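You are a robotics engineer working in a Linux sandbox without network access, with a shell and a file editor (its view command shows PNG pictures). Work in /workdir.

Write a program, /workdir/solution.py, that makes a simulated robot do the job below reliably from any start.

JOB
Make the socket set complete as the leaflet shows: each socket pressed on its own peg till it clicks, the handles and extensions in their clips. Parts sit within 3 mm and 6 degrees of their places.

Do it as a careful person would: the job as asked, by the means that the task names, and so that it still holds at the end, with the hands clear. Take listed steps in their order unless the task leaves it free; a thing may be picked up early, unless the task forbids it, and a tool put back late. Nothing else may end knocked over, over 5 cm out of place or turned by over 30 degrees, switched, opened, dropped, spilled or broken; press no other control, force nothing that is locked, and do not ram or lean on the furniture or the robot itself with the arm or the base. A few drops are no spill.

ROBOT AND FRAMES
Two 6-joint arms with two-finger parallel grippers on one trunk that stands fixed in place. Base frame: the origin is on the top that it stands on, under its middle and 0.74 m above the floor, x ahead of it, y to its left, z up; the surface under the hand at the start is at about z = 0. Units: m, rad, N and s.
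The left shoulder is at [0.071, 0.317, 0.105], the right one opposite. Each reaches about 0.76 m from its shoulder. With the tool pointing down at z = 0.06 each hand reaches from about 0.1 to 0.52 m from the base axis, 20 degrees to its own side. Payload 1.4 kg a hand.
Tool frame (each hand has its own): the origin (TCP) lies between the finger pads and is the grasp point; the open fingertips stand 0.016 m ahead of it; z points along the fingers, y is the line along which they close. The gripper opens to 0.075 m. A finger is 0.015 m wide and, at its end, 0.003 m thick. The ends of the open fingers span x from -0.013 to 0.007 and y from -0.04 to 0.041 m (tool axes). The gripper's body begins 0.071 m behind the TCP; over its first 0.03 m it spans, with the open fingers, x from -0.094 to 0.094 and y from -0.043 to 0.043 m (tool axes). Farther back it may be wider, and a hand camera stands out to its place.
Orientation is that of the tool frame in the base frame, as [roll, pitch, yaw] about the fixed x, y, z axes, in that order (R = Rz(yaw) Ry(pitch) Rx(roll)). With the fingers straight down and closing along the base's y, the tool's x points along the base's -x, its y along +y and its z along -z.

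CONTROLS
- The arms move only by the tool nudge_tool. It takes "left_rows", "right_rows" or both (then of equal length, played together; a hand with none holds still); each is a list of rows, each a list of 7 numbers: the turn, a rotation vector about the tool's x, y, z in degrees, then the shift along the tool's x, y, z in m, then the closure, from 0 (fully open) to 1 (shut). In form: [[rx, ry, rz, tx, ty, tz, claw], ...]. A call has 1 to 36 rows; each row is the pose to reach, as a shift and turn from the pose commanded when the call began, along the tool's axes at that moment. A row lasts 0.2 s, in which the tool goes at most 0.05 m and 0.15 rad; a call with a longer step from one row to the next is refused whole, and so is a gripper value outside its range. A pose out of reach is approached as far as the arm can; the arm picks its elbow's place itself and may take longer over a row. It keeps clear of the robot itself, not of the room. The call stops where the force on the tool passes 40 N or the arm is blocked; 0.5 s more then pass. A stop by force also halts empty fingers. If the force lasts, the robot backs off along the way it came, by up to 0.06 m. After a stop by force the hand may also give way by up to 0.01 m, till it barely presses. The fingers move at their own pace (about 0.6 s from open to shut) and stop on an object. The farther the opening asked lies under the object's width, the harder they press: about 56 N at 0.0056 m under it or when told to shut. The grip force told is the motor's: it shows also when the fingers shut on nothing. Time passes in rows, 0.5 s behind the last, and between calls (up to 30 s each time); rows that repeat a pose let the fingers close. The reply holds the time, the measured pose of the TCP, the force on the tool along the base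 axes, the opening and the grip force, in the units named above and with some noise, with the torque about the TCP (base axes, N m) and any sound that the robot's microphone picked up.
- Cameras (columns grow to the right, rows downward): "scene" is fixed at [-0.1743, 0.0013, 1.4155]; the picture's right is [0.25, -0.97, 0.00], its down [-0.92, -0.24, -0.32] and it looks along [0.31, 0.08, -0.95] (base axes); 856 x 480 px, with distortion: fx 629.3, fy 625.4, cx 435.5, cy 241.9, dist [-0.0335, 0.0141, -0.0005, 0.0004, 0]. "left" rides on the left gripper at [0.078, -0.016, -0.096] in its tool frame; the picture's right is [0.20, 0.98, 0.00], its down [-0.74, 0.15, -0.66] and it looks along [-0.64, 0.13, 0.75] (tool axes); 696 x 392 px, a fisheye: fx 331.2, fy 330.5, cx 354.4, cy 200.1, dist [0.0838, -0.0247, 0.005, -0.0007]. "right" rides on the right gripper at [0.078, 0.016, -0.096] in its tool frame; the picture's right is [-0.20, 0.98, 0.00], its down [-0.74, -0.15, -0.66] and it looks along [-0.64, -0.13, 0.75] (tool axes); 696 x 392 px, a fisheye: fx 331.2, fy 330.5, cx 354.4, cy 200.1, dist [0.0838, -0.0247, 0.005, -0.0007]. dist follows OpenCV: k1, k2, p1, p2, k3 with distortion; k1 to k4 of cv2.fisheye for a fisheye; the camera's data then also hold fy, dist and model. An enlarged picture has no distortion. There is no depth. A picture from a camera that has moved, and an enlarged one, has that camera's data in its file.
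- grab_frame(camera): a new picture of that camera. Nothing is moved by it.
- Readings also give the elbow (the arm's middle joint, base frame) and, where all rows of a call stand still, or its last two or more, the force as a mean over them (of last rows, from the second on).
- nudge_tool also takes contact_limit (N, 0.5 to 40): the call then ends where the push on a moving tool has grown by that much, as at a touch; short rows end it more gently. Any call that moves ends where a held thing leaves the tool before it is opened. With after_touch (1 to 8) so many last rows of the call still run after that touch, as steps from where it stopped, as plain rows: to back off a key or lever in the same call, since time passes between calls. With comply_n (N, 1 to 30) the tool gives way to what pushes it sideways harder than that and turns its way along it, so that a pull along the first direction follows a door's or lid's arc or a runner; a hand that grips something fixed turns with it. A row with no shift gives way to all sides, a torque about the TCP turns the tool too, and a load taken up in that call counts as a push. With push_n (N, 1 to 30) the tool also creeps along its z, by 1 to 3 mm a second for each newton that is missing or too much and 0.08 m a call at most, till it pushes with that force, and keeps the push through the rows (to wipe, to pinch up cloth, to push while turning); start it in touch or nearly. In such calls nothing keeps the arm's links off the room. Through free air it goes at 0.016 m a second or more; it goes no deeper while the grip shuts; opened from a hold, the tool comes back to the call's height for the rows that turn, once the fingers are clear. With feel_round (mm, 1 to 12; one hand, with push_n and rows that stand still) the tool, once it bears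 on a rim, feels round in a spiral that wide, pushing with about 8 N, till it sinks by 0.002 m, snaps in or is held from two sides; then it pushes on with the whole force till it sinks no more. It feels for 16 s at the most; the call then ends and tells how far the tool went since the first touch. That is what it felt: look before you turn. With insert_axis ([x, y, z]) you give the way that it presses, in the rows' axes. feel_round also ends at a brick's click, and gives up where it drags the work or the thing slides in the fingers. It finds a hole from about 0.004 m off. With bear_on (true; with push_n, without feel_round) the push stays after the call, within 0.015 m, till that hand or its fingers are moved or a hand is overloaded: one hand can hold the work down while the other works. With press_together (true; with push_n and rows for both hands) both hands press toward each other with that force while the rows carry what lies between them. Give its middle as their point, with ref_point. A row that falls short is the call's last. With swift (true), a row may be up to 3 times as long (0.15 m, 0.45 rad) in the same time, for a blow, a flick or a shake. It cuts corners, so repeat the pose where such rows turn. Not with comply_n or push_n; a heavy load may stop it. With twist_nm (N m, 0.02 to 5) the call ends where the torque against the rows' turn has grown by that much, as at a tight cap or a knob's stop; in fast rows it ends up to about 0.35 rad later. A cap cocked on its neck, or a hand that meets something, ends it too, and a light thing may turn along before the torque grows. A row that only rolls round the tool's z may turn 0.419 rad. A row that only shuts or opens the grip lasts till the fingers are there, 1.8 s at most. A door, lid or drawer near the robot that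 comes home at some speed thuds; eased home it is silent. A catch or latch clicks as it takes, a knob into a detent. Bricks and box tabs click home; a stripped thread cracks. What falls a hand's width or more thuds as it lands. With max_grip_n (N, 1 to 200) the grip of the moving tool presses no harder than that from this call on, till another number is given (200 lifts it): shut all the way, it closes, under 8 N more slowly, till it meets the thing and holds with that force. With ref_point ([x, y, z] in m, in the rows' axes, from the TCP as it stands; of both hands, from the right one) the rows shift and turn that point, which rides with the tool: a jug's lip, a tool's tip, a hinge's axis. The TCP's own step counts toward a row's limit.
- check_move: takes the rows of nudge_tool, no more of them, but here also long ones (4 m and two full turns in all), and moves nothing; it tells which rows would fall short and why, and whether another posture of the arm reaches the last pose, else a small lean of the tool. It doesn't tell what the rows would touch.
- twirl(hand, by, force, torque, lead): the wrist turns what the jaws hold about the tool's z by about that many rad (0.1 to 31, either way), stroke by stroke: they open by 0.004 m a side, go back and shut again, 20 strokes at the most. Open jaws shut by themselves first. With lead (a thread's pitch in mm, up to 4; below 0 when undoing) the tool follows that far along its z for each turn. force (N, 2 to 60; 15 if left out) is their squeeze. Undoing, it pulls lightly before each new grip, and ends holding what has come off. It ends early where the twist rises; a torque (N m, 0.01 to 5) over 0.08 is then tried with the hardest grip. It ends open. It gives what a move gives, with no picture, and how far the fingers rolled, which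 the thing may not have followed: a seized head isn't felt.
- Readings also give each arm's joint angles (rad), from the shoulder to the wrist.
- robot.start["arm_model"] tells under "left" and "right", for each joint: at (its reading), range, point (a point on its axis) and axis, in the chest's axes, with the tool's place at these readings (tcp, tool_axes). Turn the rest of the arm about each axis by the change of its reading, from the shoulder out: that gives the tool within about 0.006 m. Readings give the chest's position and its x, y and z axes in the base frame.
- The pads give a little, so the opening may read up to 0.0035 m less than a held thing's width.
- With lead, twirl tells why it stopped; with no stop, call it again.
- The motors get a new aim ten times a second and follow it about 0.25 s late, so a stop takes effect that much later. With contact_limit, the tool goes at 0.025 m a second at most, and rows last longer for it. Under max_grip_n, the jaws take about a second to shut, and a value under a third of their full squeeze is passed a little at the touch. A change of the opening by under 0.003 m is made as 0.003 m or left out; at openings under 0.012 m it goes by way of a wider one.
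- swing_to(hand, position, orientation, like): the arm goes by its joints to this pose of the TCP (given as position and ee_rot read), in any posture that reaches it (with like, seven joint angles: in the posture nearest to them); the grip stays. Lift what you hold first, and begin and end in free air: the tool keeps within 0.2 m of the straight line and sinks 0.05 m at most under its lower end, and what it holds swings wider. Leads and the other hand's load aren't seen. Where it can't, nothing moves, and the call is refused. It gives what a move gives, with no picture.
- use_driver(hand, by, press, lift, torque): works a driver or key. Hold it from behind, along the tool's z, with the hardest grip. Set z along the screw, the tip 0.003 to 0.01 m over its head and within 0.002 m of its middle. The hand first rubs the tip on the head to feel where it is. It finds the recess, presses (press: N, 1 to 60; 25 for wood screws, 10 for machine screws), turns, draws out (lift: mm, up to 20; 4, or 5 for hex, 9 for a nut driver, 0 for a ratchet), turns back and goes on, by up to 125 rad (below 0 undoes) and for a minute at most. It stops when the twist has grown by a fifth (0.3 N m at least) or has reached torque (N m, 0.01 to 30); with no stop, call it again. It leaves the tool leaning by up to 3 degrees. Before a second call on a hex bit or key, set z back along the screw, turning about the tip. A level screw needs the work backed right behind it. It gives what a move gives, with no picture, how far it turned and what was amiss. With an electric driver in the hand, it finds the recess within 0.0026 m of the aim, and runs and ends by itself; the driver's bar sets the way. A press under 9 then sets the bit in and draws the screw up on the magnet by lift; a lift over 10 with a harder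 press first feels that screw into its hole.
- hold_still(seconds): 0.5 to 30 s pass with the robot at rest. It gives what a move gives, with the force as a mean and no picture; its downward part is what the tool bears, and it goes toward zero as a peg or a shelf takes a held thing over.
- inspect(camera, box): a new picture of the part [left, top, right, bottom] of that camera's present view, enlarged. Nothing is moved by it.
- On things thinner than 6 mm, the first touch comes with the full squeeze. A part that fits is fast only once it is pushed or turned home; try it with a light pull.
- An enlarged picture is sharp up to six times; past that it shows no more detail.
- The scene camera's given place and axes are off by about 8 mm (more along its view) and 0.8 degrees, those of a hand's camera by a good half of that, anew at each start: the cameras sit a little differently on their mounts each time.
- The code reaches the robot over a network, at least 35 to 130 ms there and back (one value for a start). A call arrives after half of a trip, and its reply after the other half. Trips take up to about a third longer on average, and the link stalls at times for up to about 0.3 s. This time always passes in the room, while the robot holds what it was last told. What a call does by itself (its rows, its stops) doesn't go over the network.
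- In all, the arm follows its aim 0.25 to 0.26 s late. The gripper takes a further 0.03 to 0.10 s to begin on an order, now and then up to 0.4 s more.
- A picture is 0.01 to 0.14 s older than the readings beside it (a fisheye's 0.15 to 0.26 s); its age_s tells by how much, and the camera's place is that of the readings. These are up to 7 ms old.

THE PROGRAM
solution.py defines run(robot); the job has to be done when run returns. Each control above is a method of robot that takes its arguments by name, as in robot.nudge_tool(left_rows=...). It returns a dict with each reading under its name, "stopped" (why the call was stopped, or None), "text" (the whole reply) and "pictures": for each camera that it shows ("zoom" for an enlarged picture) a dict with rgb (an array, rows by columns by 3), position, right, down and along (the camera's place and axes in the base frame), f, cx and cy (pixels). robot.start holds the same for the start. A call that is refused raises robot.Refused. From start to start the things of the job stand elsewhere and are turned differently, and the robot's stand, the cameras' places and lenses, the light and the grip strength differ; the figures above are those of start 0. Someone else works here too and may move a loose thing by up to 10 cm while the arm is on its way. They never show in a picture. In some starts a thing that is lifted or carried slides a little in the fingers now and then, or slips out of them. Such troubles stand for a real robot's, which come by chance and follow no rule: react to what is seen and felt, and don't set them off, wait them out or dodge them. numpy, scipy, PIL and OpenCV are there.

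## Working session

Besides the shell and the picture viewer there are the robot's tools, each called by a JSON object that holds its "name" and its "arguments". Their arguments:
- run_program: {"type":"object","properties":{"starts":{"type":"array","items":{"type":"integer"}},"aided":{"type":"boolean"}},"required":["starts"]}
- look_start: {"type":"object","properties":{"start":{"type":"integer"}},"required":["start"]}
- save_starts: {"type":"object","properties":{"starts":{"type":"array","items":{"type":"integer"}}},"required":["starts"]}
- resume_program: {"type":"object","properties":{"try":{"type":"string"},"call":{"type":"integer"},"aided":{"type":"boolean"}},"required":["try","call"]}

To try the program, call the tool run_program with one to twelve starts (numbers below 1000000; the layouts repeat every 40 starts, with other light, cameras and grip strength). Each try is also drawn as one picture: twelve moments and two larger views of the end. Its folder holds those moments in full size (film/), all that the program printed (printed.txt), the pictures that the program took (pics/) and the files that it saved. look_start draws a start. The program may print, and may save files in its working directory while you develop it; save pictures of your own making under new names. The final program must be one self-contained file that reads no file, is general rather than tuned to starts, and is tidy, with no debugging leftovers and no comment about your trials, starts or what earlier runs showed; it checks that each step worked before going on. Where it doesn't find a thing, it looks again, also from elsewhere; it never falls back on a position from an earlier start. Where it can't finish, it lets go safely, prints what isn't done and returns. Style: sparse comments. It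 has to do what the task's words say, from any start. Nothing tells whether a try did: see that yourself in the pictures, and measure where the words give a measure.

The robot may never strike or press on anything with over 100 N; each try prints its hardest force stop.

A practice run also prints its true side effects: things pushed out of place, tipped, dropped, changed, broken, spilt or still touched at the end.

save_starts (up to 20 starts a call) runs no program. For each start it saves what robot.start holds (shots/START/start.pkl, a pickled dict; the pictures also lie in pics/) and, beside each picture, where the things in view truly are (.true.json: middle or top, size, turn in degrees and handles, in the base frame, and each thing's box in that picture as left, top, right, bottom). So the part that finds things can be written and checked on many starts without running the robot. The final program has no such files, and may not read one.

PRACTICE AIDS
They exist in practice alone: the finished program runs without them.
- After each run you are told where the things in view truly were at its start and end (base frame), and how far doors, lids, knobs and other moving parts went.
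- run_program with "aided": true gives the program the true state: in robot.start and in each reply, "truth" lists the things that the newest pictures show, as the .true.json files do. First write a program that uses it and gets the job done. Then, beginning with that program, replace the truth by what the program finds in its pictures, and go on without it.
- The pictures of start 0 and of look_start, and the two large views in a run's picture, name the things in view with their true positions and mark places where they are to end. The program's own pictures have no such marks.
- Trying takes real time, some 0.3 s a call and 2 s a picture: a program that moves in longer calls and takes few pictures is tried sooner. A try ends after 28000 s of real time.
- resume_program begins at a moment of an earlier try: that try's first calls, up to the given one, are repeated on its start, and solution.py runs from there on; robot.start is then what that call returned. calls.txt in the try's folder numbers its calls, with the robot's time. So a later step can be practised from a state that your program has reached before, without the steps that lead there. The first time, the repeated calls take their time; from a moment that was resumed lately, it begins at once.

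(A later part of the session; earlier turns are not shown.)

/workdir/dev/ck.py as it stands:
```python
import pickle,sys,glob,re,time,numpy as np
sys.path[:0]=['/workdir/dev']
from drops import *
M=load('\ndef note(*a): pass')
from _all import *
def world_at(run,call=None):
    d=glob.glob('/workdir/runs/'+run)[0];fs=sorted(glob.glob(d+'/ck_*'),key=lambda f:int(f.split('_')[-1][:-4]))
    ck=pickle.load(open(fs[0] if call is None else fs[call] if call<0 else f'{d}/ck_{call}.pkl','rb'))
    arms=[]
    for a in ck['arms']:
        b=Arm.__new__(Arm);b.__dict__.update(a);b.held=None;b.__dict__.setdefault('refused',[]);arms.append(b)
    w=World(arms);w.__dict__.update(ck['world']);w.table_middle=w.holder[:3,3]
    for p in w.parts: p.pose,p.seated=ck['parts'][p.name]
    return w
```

```bash
cd /workdir && cat tmp/mc2.py; cat dev/x8.py; cat dev/x9.py; cat dev/dbg.py; cat dev/x1.py; ls runs | tail -30
```

```text
"""sockets lying against the leaflet, or in the aisle"""
import sys;sys.path[:0]=['dev']
from ck import *
rng=np.random.default_rng(int(sys.argv[1]));N=int(sys.argv[2]);kind=sys.argv[3];t0=time.time()
runs=[r[5:] for r in glob.glob('runs/05[346]_*')];n=0
while n<N and time.time()-t0<480:
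    w=world_at(runs[rng.integers(len(runs))],-1);w0=w;k=rng.integers(16) if kind=='leaf' else rng.integers(8,16)
    for i,p in enumerate(w.parts): p.pose,p.seated=(w.home(p),True) if i<k else (None,False)
    p=w.parts[k];p.stray=True;st=shift(-at(p.on_its_side,Z*p.length/2)*[1,1,0])@p.on_its_side
    if kind=='leaf': u=rng.uniform(-.19,.19);p.pose=w.leaflet@shift([u,-.577*p.radius,0])@about(Z,np.pi*rng.integers(2))@st
    else:
        u=rng.uniform(-.14,.14);yaw=np.pi*rng.integers(2)+rng.normal(0,.1);way=rng.choice([-1,1]);last=None
        for v in .044+way*np.arange(0,.02,.0005):
            p.pose=w.holder@shift([u,v,PLATE])@about(Z,yaw)@st
            if min(o.distance(apply(p.pose,on_side(range(0,360,30),p.radius,np.linspace(0,p.length,20)))).min() for o in w.obstacles([p])[6:])<0: break
            last=p.pose
        if last is None: continue
        p.pose=last
    n+=1;out=[];t=time.time()
    for a in range(4):
        leg=plan_leg(w,p,rng,0,6-2*a)
        if leg.part is None: out.append('NONE');break
        out.append(f'{leg.part.name[:-7]} {leg.merit:.0f}'+'E'*(leg.grasp.width==p.length))
        if leg.part is p: break
        leg.part.pose,leg.part.seated=leg.rest,False
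    print(p.name[:-7],round(u*1e3),'x',round(p.middle[0]*1e3),out,round(time.time()-t),flush=True)
def run(robot):
    t=time.time();robot=Counted(robot)
    try:
        job=Job(robot);JOB[:]=[job];w=job.world
        job.survey();R=w.parts[17];job.put_home(R)
        grasps = [Grasp(inv(crosswise(R.drive[2], flip, tilt, 0, -13 * MM - 5 * MM * tilt)), R.drive_width + 10 * MM, 8 * tilt)
                  for flip, tilt in grid([0, np.pi], np.array([0, 15, 28]) * DEG)]
        choices = options(w, R, R.pose, grasps);leg = best_leg(R, grasps, choices, choices);arm=leg.arm;opening = leg.grasp.width + TAKING_SPARE
        note('SQ grasp',str([g is leg.grasp for g in grasps].index(True)))
        def tilt():
            arm.look();t=true_of(R);return str(t and t['tilt'])
        job.travel(arm, arm.joints_for(hovering(arm, leg.source)), opening);job.follow_holder(arm, arm.look())
        def G(roll=0,up=0,side=0,ax=0): return raised(R.pose@shift([0,side*MM,ax*MM])@about(Z,roll*DEG)@inv(leg.grasp.hold),(up-2)*MM)
        def enter():
            arm.settle(G(0,16), Z * TIP, 1.2 * MM);arm.line(G(), step=0.004, learn=False)
        def leave(): arm.line(G(0,25),learn=False)
        for k in range(14):
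            s=(-1)**k
            enter();arm.set_opening(0);arm.line(G(s*(17 if k<8 else 7),-1),learn=False);arm.relax();arm.set_opening(opening);leave();log=[str(s),tilt(),'>']
            job.square_up(R);note('SQ',*log,tilt())
        job.withdraw()
    except Exception: print(traceback.format_exc()[-420:])
    save();print('real',round(time.time()-t),'calls',CALLS[0])
_carry,_i2=Job.carry,Job.__init__
def _c(self,leg):
    part,arm=leg.part,leg.arm
    if part not in self.drops or part.stray: return _carry(self,leg)
    self.pick(part,leg);self.drops.remove(part)
    way=[arm.joints,*self.world.route(arm,arm.joints_for(hovering(arm,leg.target)),arm.opening,self.rng)]
    lens=np.r_[0,np.cumsum([norm((forward(a)-forward(b))[:3,3])+1e-6 for a,b in zip(way,way[1:])])];s=self.rng2.uniform(.05,.95)*lens[-1]
    k=np.searchsorted(lens,s);arm.swing(way[1:k]+[way[k-1]+(way[k]-way[k-1])*(s-lens[k-1])/(lens[k]-lens[k-1])])
    part.pose=arm.pose@arm.hold;arm.held=None;arm.set_opening(arm.width+12*MM);part.lose()
    raise Trouble('INJECTED')
Job.carry=_c
def _j(self,robot):
    _i2(self,robot);self.rng2=np.random.default_rng(int(abs(robot.start['left_position'][1])*1e4)+11)
    self.drops=[self.world.parts[self.rng2.integers(a,b)] for a,b in((0,4),(4,8),(8,12),(12,16),(16,20))]
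Job.__init__=_j
import pickle,time,traceback,os,re
def report(trouble): pass
LOG=[];NOTES=open('notes.txt','w');CALLS=[0]
def note(*a,show=False):
    s=' '.join(x if isinstance(x,str) else str(np.round(np.asarray(x,float),2 if np.ndim(x)==0 else 1).tolist()) for x in a)
    NOTES.write(f'{CALLS[0]} {s}\n');NOTES.flush()
    if show: print(s)
class Counted:
    def __init__(s,r): s._r=r
    def __getattr__(s,k):
        v=getattr(s._r,k)
        if k in('start','Refused'): return v
        def f(**kw):
            CALLS[0]+=1
            if CALLS[0]>1500: raise KeyboardInterrupt('call cap')
            r=v(**kw)
            t=r['text'];heard=[l for l in t.split('\n') if not re.match('(left_|right_|time|chest|truth|\\s*$)',l) and 'head pan' not in l and 'stops so far' not in l and 'joints allow' not in l]
            if 'truth' in r: TRUTH[:]=r['truth']
            if heard and k not in('grab_frame','inspect'): note('    TEXT',k,' | '.join(heard)[:600])
            return r
        return f
_look=Arm.look
def _l(self,box=None):
    v=_look(self,box);flush()
    LOG.append(dict(call=CALLS[0],hand=self.hand,png=cv2.imencode('.png',v.rgb)[1],lens=v.lens,pose=v.pose,tool=v.tool,joints=v.joints,gain=v.gain,opening=v.opening,
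        truth=list(TRUTH),held=self.held and self.held.name,hold=self.hold,zoom=box is not None,holder=JOB[0].world.holder if JOB else None,parts={p.name:(p.pose,p.seated) for p in JOB[0].world.parts} if JOB else None))
    return v
Arm.look=_l
JOB=[];TRUTH=[];MOVES=[]
_send=Arm.send
def _s(self,aims,opening=None):
    a0,q0=self.aim.copy(),self.joints
    try: _send(self,aims,opening)
    finally: MOVES.append(dict(call=CALLS[0],hand=self.hand,a0=a0,q0=q0,a=self.aim.copy(),q=self.joints,F=self.reading('ft_force'),M=self.reading('ft_torque'),held=self.held and self.held.name,hold=self.hold,base=self.read_base,edges=self.edges.copy(),sag=self.sag(self.joints)))
Arm.send=_s
def checkpoint(job,name):
    r=job.robot;job.robot=None
    st=dict(arms=[{k:v for k,v in a.__dict__.items() if k not in('robot','reply','lens','held')}|dict(lens=dict(a.lens.__dict__,rgb=None),held=a.held and a.held.name) for a in job.arms],
        world={k:v for k,v in job.world.__dict__.items() if k not in('arms','parts')},parts={p.name:(p.pose,p.seated) for p in job.world.parts},calls=CALLS[0])
    job.robot=r;pickle.dump(st,open(f'ck_{CALLS[0]}.pkl','wb'));note('CHECKPOINT',name,str(CALLS[0]))
def restore(robot,path):
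    st=pickle.load(open(path,'rb'));job=Job.__new__(Job);job.robot=robot;job.arms=[];job.rng=np.random.default_rng(1);job.views=[]
    for d in st['arms']:
        a=Arm.__new__(Arm);a.__dict__.update(d);l=View.__new__(View);l.__dict__.update(d['lens']);a.lens=l;a.aim_known=False;a.__dict__.setdefault('edges',np.array([-Arm.FRICTION,Arm.FRICTION]));a.robot=robot;a.reply=robot.start;job.arms.append(a)
    job.world=World(job.arms);job.world.__dict__.update(st['world']);CALLS[0]=st['calls']
    for p in job.world.parts:
        p.pose,p.seated=st['parts'][p.name]
        for a in job.arms:
            if a.held==p.name: a.held=p
    JOB[:]=[job];return job
def flush():
    with open('log.pkl','ab') as f:
        while LOG: pickle.dump([LOG.pop(0)],f)
def save():
    import resource;flush();pickle.dump(MOVES,open('moves.pkl','wb'));note('RSS',resource.getrusage(0).ru_maxrss/1e3)

def true_of(part):
    return next((t for t in TRUTH if t['name'] in(part.name,part.name.replace(' socket','-banded socket'))),None)
def compare(job,part,pose):
    t=true_of(part);H=next((t for t in TRUTH if 'holder' in t['name']),None)
    if H: compare.H=shift(np.array(H['centre'])*[1,1,0])@about(Z,H['yaw']*DEG)
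    c=Z*part.length/2;mine=at(inv(job.world.holder)@pose,c)-at(part.home,c)
    if t and hasattr(compare,'H'): note('   VS est',mine/MM,'true',(at(inv(compare.H),t['centre'])-at(part.home,c))/MM,'tilt',t['tilt'],'yaw',t['yaw'])
    else: note('   VS est',mine/MM)
def state(job,arm,tag):
    part=arm.held;T=inv(job.world.holder)@arm.pose@arm.hold
    note('   '+tag,(T-part.home)[:3,3]/MM,T[2,2]/DEG,T[1,2]/DEG)
_run=run;_init=Job.__init__
def _i(self,robot): _init(self,robot);JOB[:]=[self]
Job.__init__=_i
def run(robot):
    t=time.time()
    try: _run(Counted(robot))
    except BaseException: print(traceback.format_exc()[-420:])
    save();print('real',round(time.time()-t),'calls',CALLS[0])
055_start149
056_start103
056_start126
056_start131
056_start136
056_start147
056_start158
057_start300
057_start307
057_start314
057_start321
057_start328
057_start335
058_start342
058_start349
058_start356
058_start363
058_start370
058_start377
059_start300
059_start314
059_start328
059_start335
059_start377
060_start401
060_start408
060_start413
060_start419
060_start425
060_start432
```

```bash
cd /workdir && ls runs/060_start419 runs/060_start408 | head -80; grep -n -E "CHECKPOINT|NO WAY|TROUBLE|LEG" runs/060_start419/notes.txt | sed -n 1,60p
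```

```text
runs/060_start408:
calls.txt
ck_1010.pkl
ck_1048.pkl
ck_1072.pkl
ck_1089.pkl
ck_114.pkl
ck_247.pkl
ck_267.pkl
ck_288.pkl
ck_311.pkl
ck_421.pkl
ck_438.pkl
ck_457.pkl
ck_473.pkl
ck_492.pkl
ck_606.pkl
ck_628.pkl
ck_645.pkl
ck_663.pkl
ck_822.pkl
ck_844.pkl
ck_862.pkl
ck_883.pkl
film
film.png
log.pkl
moves.pkl
notes.txt
pics
printed.txt
solution.py

runs/060_start419:
calls.txt
ck_1006.pkl
ck_117.pkl
ck_1304.pkl
ck_1339.pkl
ck_1359.pkl
ck_136.pkl
ck_1379.pkl
ck_1401.pkl
ck_1427.pkl
ck_155.pkl
ck_171.pkl
ck_294.pkl
ck_612.pkl
ck_637.pkl
ck_656.pkl
ck_770.pkl
ck_948.pkl
ck_967.pkl
ck_983.pkl
film
film.png
log.pkl
moves.pkl
notes.txt
pics
printed.txt
solution.py
74:117 CHECKPOINT survey 117
75:117 LEG red socket left 14.35 home
91:136 CHECKPOINT red socket 136
92:136 LEG orange socket left 14.06 home
108:155 CHECKPOINT orange socket 155
109:155 LEG yellow socket left 14.03 home
122:171 CHECKPOINT yellow socket 171
123:171 LEG green socket left 13.63 home
125:173 TROUBLE the green socket is no longer where it was
141:198 LEG green socket left 13.47 home
150:211 TROUBLE INJECTED
165:237 LEG green socket left 2.52 rest
187:273 LEG green socket left 13.62 home
205:294 CHECKPOINT green socket 294
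206:294 LEG teal socket left 14.3 home
213:303 TROUBLE INJECTED
292:456 LEG teal socket left -26.75 rest
299:461 TROUBLE something is in the way of the teal socket
379:612 NO WAY teal socket [493.5, 217.0, 15.7]
380:612 CHECKPOINT teal socket 612
381:612 LEG blue socket right 11.18 home
400:637 CHECKPOINT blue socket 637
401:637 LEG purple socket left 14.29 home
415:656 CHECKPOINT purple socket 656
416:656 LEG pink socket left 14.35 home
466:719 TROUBLE the pink socket does not click home
482:749 LEG pink socket right 13.43 home
498:770 CHECKPOINT pink socket 770
499:770 LEG brown socket left 14.61 home
505:780 TROUBLE INJECTED
519:801 LEG brown socket left 3.63 rest
539:832 LEG brown socket left 9.65 rest
559:864 LEG brown socket left 9.93 rest
566:870 TROUBLE the brown socket slipped out of the left hand
580:893 LEG brown socket left 9.78 rest
603:930 LEG brown socket left 14.02 home
616:948 CHECKPOINT brown socket 948
617:948 LEG white socket left 14.64 home
633:967 CHECKPOINT white socket 967
634:967 LEG black socket left 14.61 home
647:983 CHECKPOINT black socket 983
648:983 LEG grey socket right 11.35 home
666:1006 CHECKPOINT grey socket 1006
667:1006 LEG deep red socket left 14.63 home
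673:1016 TROUBLE INJECTED
763:1186 LEG deep red socket left 11.19 rest
770:1193 TROUBLE the deep red socket slipped out of the left hand
786:1219 LEG deep red socket left 10.13 rest
808:1253 LEG deep red socket left 9.48 rest
831:1288 LEG deep red socket left 14.04 home
844:1304 CHECKPOINT deep red socket 1304
845:1304 LEG deep yellow socket right 14.58 home
873:1339 CHECKPOINT deep yellow socket 1339
874:1339 LEG deep green socket left 14.61 home
889:1359 CHECKPOINT deep green socket 1359
890:1359 LEG deep blue socket left 14.61 home
907:1379 CHECKPOINT deep blue socket 1379
908:1379 LEG short extension right 6.02 home
925:1401 CHECKPOINT short extension 1401
926:1401 LEG ratchet handle left 10.82 home
```

```bash
cd /workdir && grep -n -E "CHECKPOINT|NO WAY|TROUBLE|LEG|seek" runs/060_start408/notes.txt | tail -50; cat dev/x7.py; cat dev/x6.py; cat dev/ck.py; cat src/f_zstray.py
```

```text
603:862 CHECKPOINT deep blue socket 862
604:862 LEG short extension right 3.98 home
622:883 CHECKPOINT short extension 883
623:883 LEG ratchet handle left 6.06 home
628:893 TROUBLE INJECTED
639:913   seek ratchet handle [52.6, 52.6, -18.8] [337.4, 167.3, 22.5] [0.9, -0.4, 0.1]
649:931   seek ratchet handle [56.1, 56.1, -22.6] [336.3, 167.9, 23.6] [0.9, -0.4, 0.1]
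651:931 LEG ratchet handle left 13.06 rest
670:969   seek ratchet handle [41.7, 41.7, -19.8] [140.1, 31.4, 16.1] [0.2, -1.0, 0.0]
680:989   seek ratchet handle [47.4, 47.4, -26.4] [137.2, 35.8, 16.0] [0.2, -1.0, 0.0]
684:989 LEG ratchet handle right 9.25 home
702:1010 CHECKPOINT ratchet handle 1010
703:1010 LEG spinner handle left 9.68 rest
711:1025 LEG spinner handle right 9.68 home
729:1048 CHECKPOINT spinner handle 1048
730:1048 LEG long extension right 5.79 home
749:1072 CHECKPOINT long extension 1072
766:1089 CHECKPOINT red socket 1089
767:1089 CHECKPOINT orange socket 1089
768:1089 CHECKPOINT yellow socket 1089
769:1089 CHECKPOINT green socket 1089
770:1089 CHECKPOINT teal socket 1089
771:1089 CHECKPOINT blue socket 1089
772:1089 CHECKPOINT purple socket 1089
773:1089 CHECKPOINT pink socket 1089
774:1089 CHECKPOINT brown socket 1089
775:1089 CHECKPOINT white socket 1089
776:1089 CHECKPOINT black socket 1089
777:1089 CHECKPOINT grey socket 1089
778:1089 CHECKPOINT deep red socket 1089
786:1103   seek deep yellow socket [17.9, 17.9, 2.0, 2.2, 4.5, -3.8, -3.1] [376.0, -310.7, 26.2] [0.1, -1.0, 0.0]
791:1111   seek deep yellow socket [17.1, 17.1, 1.2, -1.4, 5.3, -4.1, -4.6] [376.1, -310.2, 25.9] [0.2, -1.0, -0.0]
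806:1139   seek deep yellow socket [17.4, 17.4, -2.5, -1.2, 1.6, -8.8, -6.7] [376.9, -310.3, 25.8] [0.2, -1.0, -0.0]
811:1148   seek deep yellow socket [16.7, 16.7, -2.7, -1.7, 2.0, -1.8, -5.6] [376.7, -310.8, 25.8] [0.1, -1.0, 0.0]
857:1241   seek deep yellow socket [14.7, 14.7, -3.9, 0.1, -0.2, -6.8, -10.0] [377.6, -310.4, 25.9] [0.1, -1.0, 0.0]
862:1252   seek deep yellow socket [14.9, 14.9, -2.6, -3.1, 1.9, -7.3, -6.8] [377.8, -310.4, 25.8] [0.1, -1.0, -0.0]
864:1252 LEG deep yellow socket right -31.13 rest
871:1258 TROUBLE something is in the way of the deep yellow socket
880:1276   seek deep yellow socket [12.3, 12.3, 0.2, 0.0, -0.4, 4.7, 3.6] [377.2, -310.7, 26.2] [0.2, -1.0, -0.0]
885:1284   seek deep yellow socket [14.6, 14.6, -2.9, 1.1, 4.0, 2.7, -2.5] [380.0, -310.1, 25.9] [0.2, -1.0, 0.0]
901:1315   seek deep yellow socket [13.0, 13.0, -5.8, -2.1, 0.2, -6.8, -11.3] [379.1, -309.7, 25.9] [0.2, -1.0, 0.0]
906:1323   seek deep yellow socket [13.2, 13.2, -5.3, -2.2, -3.4, -1.3, -2.1] [375.8, -310.6, 25.9] [0.2, -1.0, -0.0]
954:1421   seek deep yellow socket [11.9, 11.9, -7.6, -2.4, 1.1, -5.1, -8.3] [379.2, -310.7, 25.8] [0.2, -1.0, 0.0]
959:1432   seek deep yellow socket [12.3, 12.3, -5.3, -2.3, -0.7, -6.3, -6.8] [378.0, -310.4, 25.8] [0.1, -1.0, 0.0]
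961:1432 LEG deep yellow socket right -29.77 rest
968:1438 TROUBLE something is in the way of the deep yellow socket
976:1453   seek deep yellow socket [18.5, 18.5, 10.8, 5.1, 4.2, 0.3, 0.5] [365.5, -311.2, 26.2] [0.1, -1.0, 0.0]
981:1461   seek deep yellow socket [14.7, 14.7, 4.0, 1.8, 2.6, -3.2, -0.5] [376.6, -310.2, 26.3] [0.1, -1.0, 0.0]
996:1489   seek deep yellow socket [16.0, 16.0, 4.0, 0.9, 3.8, 1.1, 0.0] [377.2, -310.0, 25.8] [0.1, -1.0, 0.0]
1001:1497   seek deep yellow socket [15.7, 15.7, 3.6, -2.4, 0.9, -1.7, 0.5] [377.2, -310.3, 25.9] [0.1, -1.0, -0.0]
FAKE=[];_dr=drive_roll
def drive_roll(r,views):
    v=_dr(r,views);t=true_of(r);note('ROLLSEEN',v/DEG,str(t and t['tilt']))
    return FAKE.pop() if FAKE and v==0 else v
class Lab(Job):
    drops=[]
    def seat_tool(self,arm):
        if self.drops:
            self.drops.pop();part=arm.held;w=self.world
            for _ in range(60):
                goal=shift(np.r_[self.rng2.normal(0,[.05,.1]),self.rng2.uniform(0,.05)])@arm.pose@about(Y,self.rng2.normal(0,.1))@about(X,self.rng2.normal(0,.3))
                if arm.reaches(goal) and w.slack(arm,arm.joints_for(goal)[None],arm.width+.012)[0]>.012:
                    self.travel(arm,arm.joints_for(goal));break
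            part.pose=arm.pose@arm.hold;arm.held=None;arm.set_opening(arm.width+12*MM);part.lose()
            raise Trouble('INJECTED')
        Job.seat_tool(self,arm)
def run(robot):
    t=time.time();robot=Counted(robot)
    try:
        job=Lab(robot);JOB[:]=[job];w=job.world
        seed=int(abs(robot.start['left_position'][1])*1e4)+7;job.rng2=np.random.default_rng(seed)
        job.survey();R=w.parts[17];home=R.home;s=job.rng2.choice([-1,1])
        def tilt(tag):
            job.side_view(R);t=true_of(R);note('SQ',tag,str(t and (t['tilt'],t['centre'])))
        for k in range(3):
            if R.seated: R.lose()
            if k==0: R.roll,R.stray=s*100*DEG,True
            if k==1: FAKE.append(-s*100*DEG)
            if k==2: job.drops=[1]
            R.home=home@about(Z,[s*14,-s*14,0][k]*DEG)
            job.put_home(R);R.home=home
            if R.seated:
                R.pose=w.home(R);tilt('before');job.square_up(R)
                if R.seated: tilt('after')
            if CALLS[0]>800: break
        job.withdraw()
    except Exception: print(traceback.format_exc()[-420:])
    save();print('real',round(time.time()-t),'calls',CALLS[0])
class Again(Exception): pass
class Lab(Job):
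    def release(self,arm,spare):
        if self.more: raise Again()
        Job.release(self,arm,spare)
    more=0
    def seat_tool(self,arm):
        part=arm.held;hold=arm.hold;pose=part.pose
        for self.more in (2,1,0):
            e=self.rng2.uniform(-4,6)*bool(self.more);arm.hold=hold@shift(-Z*e*MM);note('TRIAL',part.name,e)
            try: Job.seat_tool(self,arm)
            except Again:
                arm.look();compare(self,part,arm.pose@arm.hold);part.pose=pose
                try: arm.line(raised(arm.pose,20*MM))
                except Trouble: self.more=0;raise
            except Trouble: self.more=0;raise
def run(robot):
    t=time.time();robot=Counted(robot)
    try:
        job=Lab(robot);JOB[:]=[job];w=job.world
        seed=int(abs(robot.start['left_position'][1])*1e4)+7;job.rng2=np.random.default_rng(seed)
        job.survey();S,R,P,L=w.parts[16:]
        for k,part in enumerate([S,R,P,L]*3):
            if part.seated: part.lose()
            job.put_home(part)
            if CALLS[0]>800: break
        job.withdraw()
    except Exception: print(traceback.format_exc()[-420:])
    save();print('real',round(time.time()-t),'calls',CALLS[0])
import pickle,sys,glob,re,time,numpy as np
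sys.path[:0]=['/workdir/dev']
from drops import *
M=load('\ndef note(*a): pass')
from _all import *
def world_at(run,call=None):
    d=glob.glob('/workdir/runs/'+run)[0];fs=sorted(glob.glob(d+'/ck_*'),key=lambda f:int(f.split('_')[-1][:-4]))
    ck=pickle.load(open(fs[0] if call is None else fs[call] if call<0 else f'{d}/ck_{call}.pkl','rb'))
    arms=[]
    for a in ck['arms']:
        b=Arm.__new__(Arm);b.__dict__.update(a);b.held=None;b.__dict__.setdefault('refused',[]);arms.append(b)
    w=World(arms);w.__dict__.update(ck['world']);w.table_middle=w.holder[:3,3]
    for p in w.parts: p.pose,p.seated=ck['parts'][p.name]
    return w
# ---------------------------------------------------------------- a dropped part, in any pose

SHEEN = 35


def scenery(world, without):
    """The known things as (colour, points of a convex piece): first what lies flat, then what stands up."""
    holder = world.holder
    flat = [('table', piece) for piece in tiles(world.table, *TABLE, [0])]
    flat += [('rim', piece) for piece in tiles(holder, -HOLDER_HALF, HOLDER_HALF, [0, RIM_TOP])]
    flat += [('plate', piece) for piece in tiles(holder, RIM_WIDTH - HOLDER_HALF, HOLDER_HALF - RIM_WIDTH, [RIM_TOP])]
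    flat += [(None, piece) for lean in (0, LEAFLET_LEAN)
             for piece in tiles(world.leaflet @ about(X, lean), LEAFLET_SIZE * [-0.51, 0], LEAFLET_SIZE * [0.51, 0.7], [0])]
    flat += [('bar' if colour == 'steel' else colour,
              apply(holder, grid([u0, u1], [v - width / 2, v + width / 2], [PLATE / MM]) * MM))
             for u0, u1, v, width, colour in PRINTED_BARS]
    flat += [('bar', apply(holder @ shift(np.r_[PRINTED_DISC[:2], 0] * MM), cylinder(PRINTED_DISC[2] * MM, [PLATE])))]
    flat += [(None, apply(shift(arm.base[:3, 3] * [1, 1, 0]), grid([-0.048, 0.048], [-0.113, 0.113], [0]))) for arm in world.arms]
    standing = [(None, column + cylinder(0.058, [0, 0.1])) for column in world.columns]
    for part in world.parts:
        home = world.home(part)
        if isinstance(part, Socket):
            ring = max(part.top_radius, 11 * MM) + 0.7 * MM
            flat += [('steel', apply(home, grid([-9 * MM, 9 * MM], -ring - np.array([4, 13]) * MM, [0]))),
                     (part.colour, apply(home, cylinder(ring + 1.5 * MM, [0]))),
                     ('plate', apply(home, cylinder(ring - 1.5 * MM, [0])))]
            standing += [(part.colour, apply(home, cylinder(PEG_RADIUS, [0, PEG_TOP - PLATE])))] * (not part.seated)
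        else:
            standing += [('clip', apply(holder, middle + half * grid(*[[-1, 1]] * 3))) for middle, half in part.mounts]
        if part is not without and part.pose is not None:
            standing += part_solids(part, part.pose)
    return flat, standing


def account_for(view, flat, standing):
    """Notes for each pixel how far off the nearest known thing is, and how well the known things explain its colour."""
    names = [None, *SHADES]
    labels = np.zeros(view.codes.shape, np.uint8)
    view.depth = np.full(view.codes.shape, 9, np.float32)
    distances = [norm(points.mean(0) - view.eye) for _, points in standing]
    far_to_near = [(9, piece) for piece in flat] + sorted(zip(distances, standing), key=lambda item: -item[0])
    for distance, (colour, points) in far_to_near:
        for polygon in outlines(view, [points]):
            cv2.fillConvexPoly(labels, polygon, names.index('metal' if colour == 'steel' else colour))
            cv2.fillConvexPoly(view.depth, polygon, distance)
    view.explained = np.zeros(view.codes.shape, np.float32)
    for label in np.unique(labels):
        near = cv2.dilate(np.uint8(labels == label), np.ones((5, 5), np.uint8))
        view.explained = np.fmax(view.explained, near * (likeness(names[label], SHEEN)[view.codes] if label else 1))
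    view.explained = cv2.morphologyEx(view.explained, cv2.MORPH_CLOSE, np.ones((3, 3), np.uint8))


def skin(part):
    """Samples of the side that faces x and of both ends, as points, normals, areas and colours."""
    samples = []
    for z0, z1, r, colour in part.sections:
        count = int((z1 - z0) / (part.length / 14 + 3 * MM)) + 1
        finish = 'metal' if (z0, colour) == (0, 'black') else colour or 'steel'
        for point in on_side([-70, -36, 0, 36, 70], r, z0 + (np.arange(count) + 0.5) * (z1 - z0) / count):
            samples.append((point, point * [1, 1, 0] / r, 0.63 * r * (z1 - z0) / count, finish))
    for way, z, (_, _, r, colour) in ((-1, 0, part.sections[0]), (1, part.length, part.sections[-1])):
        samples += [(point, way * Z, 0.5 * r * r, colour or 'steel') for point in on_side(range(0, 360, 60), 0.75 * r, [z])]
    return [np.array(column) for column in zip(*samples)]


def evidence(part, poses, views):
    """How much that is otherwise unexplained the part accounts for at each pose, and how much of it is seen there."""
    points, normals, areas, colours = skin(part)
    total, seen = np.zeros((2, len(poses)))
    middles = at(poses, Z * part.length / 2)
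    for view in views:
        near = nearness(view, middles) * view.inside(view.project(middles), -60)
        k = np.flatnonzero(near)
        eyes = ((view.eye - middles[k])[:, None] @ poses[k, :3, :3])[:, 0]
        frames = poses[k] @ about(Z, np.arctan2(eyes[:, 1], eyes[:, 0]))
        places, outward = apply(frames, points), normals @ frames[:, :3, :3].swapaxes(1, 2)
        distance = norm(view.eye - places, axis=-1)
        sight = (view.eye - places) / distance[..., None]
        facing = (sight * outward).sum(-1)
        x, y = np.moveaxis(np.clip(view.project(places) + 0.5, 0, view.size - 1).astype(int), -1, 0)
        codes, like = view.codes[y, x], np.zeros(x.shape)
        for colour in set(colours):
            like[:, colours == colour] = likeness('metal' if colour == 'steel' else colour, SHEEN)[codes[:, colours == colour]]
        # Steel mirrors its surroundings, except where it mirrors the sky.
        sure = np.where(colours == 'steel', np.clip(2 * (2 * facing * outward[..., 2] - sight[..., 2]) + 0.5, 0, 1), 1)
        weight = near[k, None] * np.maximum(facing, 0) * areas * (codes >= 0) * (distance < view.depth[y, x])
        against = sure * (0.5 * (1 - like) + 0.1 * (colours == 'steel'))
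        total[k] += np.nansum(weight * (like * (1 - view.explained[y, x]) - against), 1)
        seen[k] += weight.sum(1)
    return total, seen


def grounded(world, part, poses):
    """The poses, moved to rest on the table, or to lie at most a little above the holder's plate."""
    heights, radii = np.array([(z, r) for z0, z1, r, _ in part.sections for z in (z0, z1)]).T
    rings = apply(poses, np.outer(heights, Z))
    outside = (abs(apply(inv(world.holder), rings)[..., :2]) - HOLDER_HALF).max(-1)
    gap = (rings[..., 2] - radii * norm(poses[:, None, :2, 2], axis=-1) - PLATE * (outside < 0)).min(1)
    return raised(poses, np.clip(gap, 0, 0.05 * (outside.min(1) < 0)) - gap)


def refine(world, part, poses, views, rng, spreads, free=1.0):
    """Breeds the best pose from the given ones."""
    centre = shift(Z * part.length / 2)
    for spread in spreads:
        best = poses[np.argsort(-evidence(part, poses, views)[0])[:int(8 + 15000 * spread)]]
        middles = np.repeat(best, 12, 0) @ centre
        moves = rng.normal(0, spread, (len(middles), 6)) * free * np.repeat([1, 2 / part.length], 3)
        middles[:, :3, :3] = turn(moves[:, 3:])[:, :3, :3] @ middles[:, :3, :3]
        poses = np.vstack([best, grounded(world, part, shift(moves[:, :3]) @ middles @ inv(centre))])
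    return poses[evidence(part, poses, views)[0].argmax()]


def seek(world, part, views, spots, rng):
    """The likeliest pose of the part above the spots, as (score, pose)."""
    things = scenery(world, part)
    points = (spots[:, None] + np.outer([0.012, 0.024, 0.036, 0.048, 0.06], Z)).reshape(-1, 3)
    strange, count = np.zeros((2, len(points)))
    for view in views:
        account_for(view, *things)
        x, y = np.clip(view.project(points) + 0.5, 0, view.size - 1).astype(int).T
        like = np.max([likeness(colour, SHEEN)[view.codes] for colour in ('metal', part.key[3])], 0)
        weight = nearness(view, points) * (view.codes[y, x] >= 0) * (norm(points - view.eye, axis=1) < view.depth[y, x])
        strange += weight * cv2.blur(np.nan_to_num(like) * (1 - view.explained), (7, 7))[y, x]
        count += weight
    seeds = points[rng.choice(np.argsort(-strange / (count + 1))[:300], 9000)]
    yaw, pitch, along = rng.uniform([-np.pi, -1, 0.15], [np.pi, 1, 0.85], (len(seeds), 3)).T
    pitch = np.pi / 2 + pitch * (np.pi / 2 if isinstance(part, Socket) else 0.4)
    poses = shift(seeds) @ about(Z, yaw) @ about(Y, pitch) @ shift(-np.outer(along, Z * part.length))
    centre = shift(Z * part.length / 2)
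    pose = refine(world, part, grounded(world, part, poses), views, rng, np.geomspace(6 * MM, 1.5 * MM, 7))
    turns = np.array([0 * X, 2 * X, X, -X, Y, -Y][:6 if isinstance(part, Socket) else 2]) * np.pi / 2
    poses = np.array([refine(world, part, start[None], views, rng, np.geomspace(3 * MM, 0.5 * MM, 10))
                      for start in grounded(world, part, pose @ centre @ turn(turns) @ inv(centre))])
    odds = np.where(poses[:, 2, 2] < -0.7, 0.8, 1)
    if isinstance(part, Tool):
        slides, slopes = grid(np.arange(-20, 21, 2) * MM, np.arange(-12, 13, 2) * DEG).T
        in_clips = world.home(part) @ part.sloped(slopes) @ shift(np.outer(slides, Z))
        poses, odds = np.vstack([poses, in_clips]), np.r_[odds, np.full(len(in_clips), 1.28)]
    total, seen = evidence(part, poses, views)
    best = (total * odds).argmax()
    note('  seek', part.name, (100 * total / (seen + part.length * part.radius))[[best, *range(len(turns))]], at(poses[best], centre[:3, 3]) / MM, poses[best, :3, 2])
    return total[best] / (seen[best] + part.length * part.radius), poses[best]


def rests_as_usual(part, pose):
    difference = pose - part.rest
    return abs(difference[2, 2]) < 0.15 and at(difference, Z * part.length / 2)[2] < 6 * MM


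def stray_pose(part, pose):
    """The pose of a part that is not resting as usual, with x upward. A socket on the bare table takes the stance that fits."""
    middle = at(pose, Z * part.length / 2)
    place = shift(middle * [1, 1, 0]) @ about(Z, np.arctan2(pose[1, 2], pose[0, 2]))
    if isinstance(part, Socket) and rests_as_usual(part, pose):
        return place @ part.upside_down
    if isinstance(part, Socket) and -0.4 < pose[2, 2] < 0 and middle[2] < part.radius + 3 * MM:
        return place @ shift(-X * part.length / 2) @ part.on_its_side
    return pose @ about(Z, np.arctan2(pose[2, 1], pose[2, 0]))
```

```bash
cd /workdir && sed -n '610,615p' runs/060_start419/calls.txt | cut -c1-150; sed -n '1087,1092p' runs/060_start408/calls.txt | cut -c1-150; cat dev/x4.py; cat src/d_parts.py | sed -n 1,207p
```

```text
610 1336.7 s grab_frame
611 1343.6 s nudge_tool
612 1343.8 s grab_frame
613 1379.0 s nudge_tool
614 1379.8 s swing_to
615 1387.7 s nudge_tool
1087 2323.4 s grab_frame
1088 2330.2 s nudge_tool
1089 2330.3 s grab_frame
1090 2335.4 s nudge_tool
1091 2335.5 s grab_frame
1092 2338.0 s nudge_tool
def closeup(job,point,direction,half):
    best=None
    for arm in job.arms:
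        rng=job.rng;n=30000
        d=rng.uniform(0.11,0.2,n);eye=point+d[:,None]*unit(direction+rng.normal(0,0.08,(n,3)))
        R=downward(np.zeros((n,3)),rng.uniform(-np.pi,np.pi,n),rng.uniform(-0.3,1.0,n))@about(X,rng.normal(0,0.2,n))
        T=shift(eye-at(R,arm.mount[:3,3]))@R
        px=arm.lens.image_of(at(inv(T@arm.mount),point));tip=arm.lens.image_of(at(inv(arm.mount),Z*0.016))
        ok=arm.reaches(T,0.08)&arm.lens.inside(px,70)&((px[:,1]<tip[1]-60+0.5*np.maximum(abs(px[:,0]-tip[0])-90,0)))
        if not ok.any(): continue
        T,px,d,eye=T[ok],px[ok],d[ok],eye[ok];s=job.world.slack(arm,arm.joints_for(T),5*MM)
        cost=d*3+norm(unit(eye-point)-unit(direction),axis=1)+(s<0.012)*9;k=cost.argmin()
        if cost[k]<9 and(best is None or cost[k]<best[0]): best=(cost[k],arm,T[k])
    if best is None: note('none');return
    _,arm,T=best
    job.travel(arm,arm.joints_for(T),5*MM);v=arm.look();ok=job.sight_holder(arm,v);LOG[-1].update(pose=v.pose,tool=v.tool)
    c=v.project(point);r=half*v.lens['f']/norm(v.eye-point)
    z=arm.look(np.clip(np.r_[c-r*np.array([1.3,1]),c+r*np.array([1.3,1])],0,np.r_[v.size,v.size]))
    LOG[-1]['pose']=v.pose@inv(v.read_pose)@z.read_pose;note('close',ok,at(inv(job.world.holder),v.eye)/MM,norm((z.read_pose-v.read_pose).ravel()))
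def run(robot):
    robot=Counted(robot)
    try:
        job=restore(robot,'/workdir/runs/022_start73/ck_113.pkl');w=job.world;H=w.holder
        for a in job.arms: a.aim_known=False
        for p,d,h in [((-140,-60,22),(-1,0,.55),45),((-150,-60,22),(0,-1,.7),45),((-20,-60,22),(-1,0,.6),45),((0,-60,22),(0,-1,.7),55),((110,-60,22),(1,0,.6),45),((130,-60,22),(0,-1,.7),55),((60,-60,22),(0,-1,.7),55)]:
            try: closeup(job,at(H,np.array(p)*MM),H[:3,:3]@d,h*MM)
            except Trouble as e: note(str(e))
        for part in w.parts[16:]:
            side=np.cross(Z,part.pose[:3,2]);side*=-np.sign(side@(part.middle-[0.25,0,0]))
            try: closeup(job,part.middle,side+Z*.8,part.length*.45)
            except Trouble as e: note(str(e))
    except Exception: print(traceback.format_exc()[-500:])
    save()
# ---------------------------------------------------------------- recognising parts

@cache
def likeness(colour, sheen=0):
    """How well each coded pixel value suits a surface; the last entry is for pixels that the hand covers."""
    cube = grid(*[np.arange(2, 256, 4)] * 3).astype(np.float32)
    shades = [*SHADES[colour], np.add(SHADES[colour][-1], sheen)]
    shades = np.linspace(shades[:-1], shades[1:], 10).reshape(-1, 3)
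    miss = np.min([norm(cube - shade, axis=1) / (9 + 0.075 * norm(shade)) for shade in shades], 0)
    return np.append(1 / (1 + miss ** 4), np.nan).astype(np.float32)


def colour_codes(image):
    return np.clip(image / 4, 0, 63).astype(np.int32) @ np.int32([64 * 64, 64, 1])


def likeness_at(view, colour, points, behind=False):
    """Likeness of the pixels that show the points. Behind a part, only those count that show no other known thing."""
    x, y = np.moveaxis(np.clip(view.project(points) + 0.5, 0, view.size - 1).astype(int), -1, 0)
    return likeness(colour)[(view.backdrop if behind else view.codes)[y, x]]


def on_side(angles, radius, heights):
    a, z = grid(np.multiply(angles, DEG), heights).T
    return np.c_[radius * np.cos(a), radius * np.sin(a), z]


def features(part):
    """Patches as (colour, points in it, points around it, is an end face), with x towards the eye."""
    found, upright = [], isinstance(part, Socket)
    for k, (z0, z1, r, colour) in enumerate(part.sections):
        if colour is None or z1 - z0 < 9 * MM or (upright and colour == 'steel'):
            continue
        heights = np.linspace(z0 + 3 * MM, z1 - 3 * MM, int((z1 - z0) / 0.016) + 2)
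        ends = [z for j, z in ((k - 1, z0 - 4 * MM), (k + 1, z1 + 4 * MM))
                if not 0 <= j < len(part.sections) or part.sections[j][3] not in (colour, None)]
        around = np.vstack([on_side([-90, 90], r + 3.5 * MM, heights), on_side([-30, 0, 30], r, ends)])
        found.append((colour, on_side(np.linspace(-1, 1, 4) * (32 if colour == 'steel' else 50), r, heights), around, False))
    if upright:
        r, z = part.top_radius, [part.length]
        found.append(('metal', on_side(range(0, 360, 36), 0.9 * r - 0.8 * MM, z),
                      on_side(range(80, 281, 40), r + 3 * MM, z), True))
    return found


def nearness(view, points):
    return np.clip((0.46 - norm(view.eye - points, axis=-1)) / 0.25, 0, 1)


def agreement(part, poses, views, strict=True):
    """How well the views show the part at each pose, from 0 to 1. If strict, a patch out of sight counts against it."""
    patches = features(part)
    middles = at(poses, Z * part.length / 2)
    sums, weights = np.zeros((2, len(patches), len(poses)))
    for view in views:
        weight = nearness(view, middles) * view.inside(view.project(middles), -40)
        k = np.flatnonzero(weight)
        if not len(k):
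            continue
        sight = unit(view.eye - middles[k])
        along = (sight * poses[k, :3, 2]).sum(1)
        facing = ((sight + Z)[:, None] @ poses[k, :3, :3])[:, 0]
        frames = poses[k] @ about(Z, np.arctan2(facing[:, 1], facing[:, 0]))
        for j, (colour, within, around, end) in enumerate(patches):
            a, b = likeness_at(view, colour, apply(frames, within)), likeness_at(view, colour, apply(frames, around), behind=end)
            seen = np.isfinite(a).mean(1)
            w = weight[k] * seen ** 2 * np.clip(2 * (abs(along) if end else np.sqrt(1 - along ** 2)) - 0.3, 0, 1)
            sums[j, k] += w * (np.nansum(a, 1) / (seen * len(within) + 1e-6) - np.nansum(b, 1) / (np.isfinite(b).sum(1) + 1e-6))
            weights[j, k] += w
    shares = np.ones_like(weights) if strict else np.minimum(weights, 0.5) ** 2 + 1e-9
    return np.exp(np.average(np.log(np.maximum(sums / (weights + 0.15), 0.02)), 0, shares))


def presence(colour, centres, radius, views):
    """How much the views show the colour at the near side of upright cylinders."""
    sums, weights = np.zeros((2, len(centres)))
    for view in views:
        weight = nearness(view, centres)
        k = np.flatnonzero(weight)
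        value = likeness_at(view, colour, centres[k] + radius * unit((view.eye - centres[k]) * [1, 1, 0]))
        sums[k] += weight[k] * np.nan_to_num(value)
        weights[k] += weight[k] * np.isfinite(value)
    return sums / (weights + 0.3)


def locate(part, views, spots):
    """The likeliest pose in which the part rests on the spots in its ordinary way, as (score, pose)."""
    z0, z1, radius, colour = part.key
    count = 60 if isinstance(part, Tool) else 1
    key = at(part.rest, Z * (z0 + z1) / 2)
    spun = about(Z, np.arange(count) * 2 * np.pi / count) @ shift(-key * [1, 1, 0]) @ part.rest
    centres = spots + Z * key[2]
    value = presence(colour, centres, radius * (count == 1), views)
    likely = np.argsort(-value)[:max(1, (value > 0.25).sum())]
    around = centres[likely, None] + on_side(range(0, 360, 60), radius + 0.015, [0])
    value = value[likely] - presence(colour, around.reshape(-1, 3), 0, views).reshape(-1, 6).mean(1)
    likely = likely[np.argsort(-value)[:min(30000 // count, 1500)]]
    poses = (shift(spots[likely])[:, None] @ spun).reshape(-1, 4, 4)
    scores = agreement(part, poses, views)
    middles = at(poses, Z * part.length / 2)
    found = []
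    for _ in range(2):
        best = scores.argmax()
        found.append(polish(part, poses[best], views))
        scores[(norm(middles - middles[best], axis=1) < 0.022) & (poses[:, :3, 2] @ poses[best, :3, 2] > 0)] = 0
    return max(found, key=lambda item: item[0])


def polish(part, pose, views, strict=True):
    """Slides and turns the part on its surface to where it agrees best, as (score, pose)."""
    for step in (2.5 * MM, 1.2 * MM, 0.6 * MM):
        k = np.arange(-2, 3) * step
        moves = grid(k, k, [0], [0], [0], k[::2] / part.length if isinstance(part, Tool) else [0])
        pivot = shift(at(pose, Z * part.length / 2))
        poses = pivot @ untwist(moves) @ inv(pivot) @ pose
        scores = agreement(part, poses, views, strict)
        pose = poses[scores.argmax()]
    return scores.max(), pose


def slide_along(part, pose, view):
    """Slides a lying tool along its axis to where its borders show, as (score, pose)."""
    eye = at(inv(pose), view.eye)
    facing = np.arctan2(eye[1], eye[0] + 0.5 * norm(eye[:2])) / DEG
    moves = np.arange(-14, 14, 0.25) * MM
    poses = pose @ shift(np.outer(moves, Z))
    score, total = 0 * moves, 0.1
    for way, corners in part.borders:
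        z, r = max(corners, key=lambda c: way * (c[0] - eye[2]) / (norm(eye[:2]) - c[1]))
        within, beyond = (likeness_at(view, part.key[3], apply(poses, on_side(
            facing + np.linspace(-20, 20, 5), r, z + side * way * np.arange(0.25, 5, 0.25) * MM))) for side in (-1, 1))
        seen = np.isfinite(within + beyond)
        weight = seen[abs(moves) < 5 * MM].mean() ** 2 * unit(eye - Z * z)[0] ** 4
        score += weight * np.nansum(within - beyond, 1) / np.maximum(seen.sum(1), 0.4 * seen.shape[1])
        total += weight
    return score.max() / total, poses[score.argmax()]


def drive_roll(ratchet, views):
    """Whether the ratchet lies upright or on either side, told by where its dark drive square shows."""
    rolls = np.array([0, -100, 100]) * DEG
    poses = shift(np.outer(rolls != 0, Z * 7 * MM)) @ ratchet.pose @ about(Z, rolls)
    centres = apply(poses, ratchet.drive + grid([0], *[np.arange(-4, 5, 2) * MM] * 2))
    points = centres[:, :, None] + grid(*[[-3 * MM, 3 * MM]] * 3)
    dark = presence('drive', points.reshape(-1, 3), 0, views).reshape(points.shape[:3]).mean(2).max(1)
    return rolls[np.argmax(dark + 0.1 * (rolls == 0))]


def shaft_slope(part, home, view):
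    """The angle by which a tool's shaft rises from its clips, found as the one along which its shading runs most evenly."""
    z0, z1, radius, _ = part.sections[1]
    eye = at(inv(home), view.eye)
    around = np.arctan2(eye[1], eye[0]) + np.arcsin(np.linspace(-0.95, 0.6, 24) * np.sign(eye[1]))
    points = on_side(around / DEG, radius, np.linspace(z0 + 7 * MM, z1 - 5 * MM, 40))
    slopes = np.arange(-12, 12.1, 0.25) * DEG
    pixels = view.project(apply(home @ part.sloped(slopes), points))
    shading = np.diff(sample(view.smooth(0.6).mean(2), pixels).reshape(len(slopes), 24, 40), axis=1)
    return slopes[(abs(shading.mean(2)).sum(1) / (abs(shading).mean(2).sum(1) + 1e-6)).argmax()]


def part_edges(part, pose, view):
    """The part's outlines and colour borders as the view shows them, each with the colour just inside it."""
    eye = at(inv(pose), view.eye)
    facing, across = np.arctan2(eye[1], eye[0]) / DEG, np.hypot(eye[0], eye[1])
    pieces = []

    def add(points, along, outward, colour):
        pieces.append((points, *np.broadcast_arrays(along, outward, points)[:2], np.full(len(points), colour, object)))

    for k, (z0, z1, r, colour) in enumerate(part.sections):
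        limb = np.arccos(min(r / across, 1)) / DEG
        plain = colour in ('steel', None) or (colour == 'black' and part.key[3] != 'black')
        arc = facing + np.linspace(-0.85, 0.85, 25) * limb
        if not plain or z1 - z0 > 9 * MM:
            sides = on_side([facing - limb, facing + limb], r, np.linspace(z0 + 2 * MM, z1 - 2 * MM, int((z1 - z0) / 0.002)))
            add(sides, Z, sides * [1, 1, 0], None if plain else colour)
        for z, way in ((z0, -1), (z1, 1)):
            if not plain or (k, way) == (0, -1):
                ring = on_side(arc, r - 0.7 * MM * (z == 0), [z])
                add(ring, np.cross(Z, ring), way * Z, None if plain else colour)
    if eye[2] > part.length and isinstance(part, Socket):
        ring = on_side(facing + np.linspace(105, 255, 30), part.top_radius - 0.9 * MM, [part.length])
        add(ring, np.cross(Z, ring), ring * [1, 1, 0], None if part.deep else 'steel')
    points, *rest = [np.concatenate(column) for column in zip(*pieces)]
    rays = points[:, None] + unit(eye - points)[:, None] * np.geomspace(2 * MM, 0.06, 14)[:, None]
    hidden = np.any([(rays[..., 2] > z0) & (rays[..., 2] < z1) & (norm(rays[..., :2], axis=2) < r - 0.5 * MM)
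                     for z0, z1, r, _ in part.sections], (0, 2))
    *geometry, colours = [column[~hidden] for column in (points, *rest)]

    def judge(profile):
        strength = norm(profile[:, 2:] - profile[:, :-2], axis=2)
        codes = np.pad(colour_codes(profile), ((0, 0), (4, 4)), 'edge')
        likely = np.full(strength.shape, 0.6)
        for colour in set(colours) - {None}:
            like = likeness(colour)[codes[colours == colour]]
            likely[colours == colour] = like[:, :-10] * (1 - 0.8 * like[:, 10:])
        return strength, strength * likely / 2

    return *geometry, judge


def fit_part(part, view, start, frame, spread):
    per_mm = view.lens['f'] * MM / norm(view.eye - frame[:3, 3])
    return fit_edges(view, lambda T: part_edges(part, T, view), start, frame, np.array(spread),
                     np.round(np.array([4, 2.5, 1.2, 0.6, 0.5]) * per_mm + 1), view.codes < 0, blur=0.6 + 0.08 * per_mm)
```

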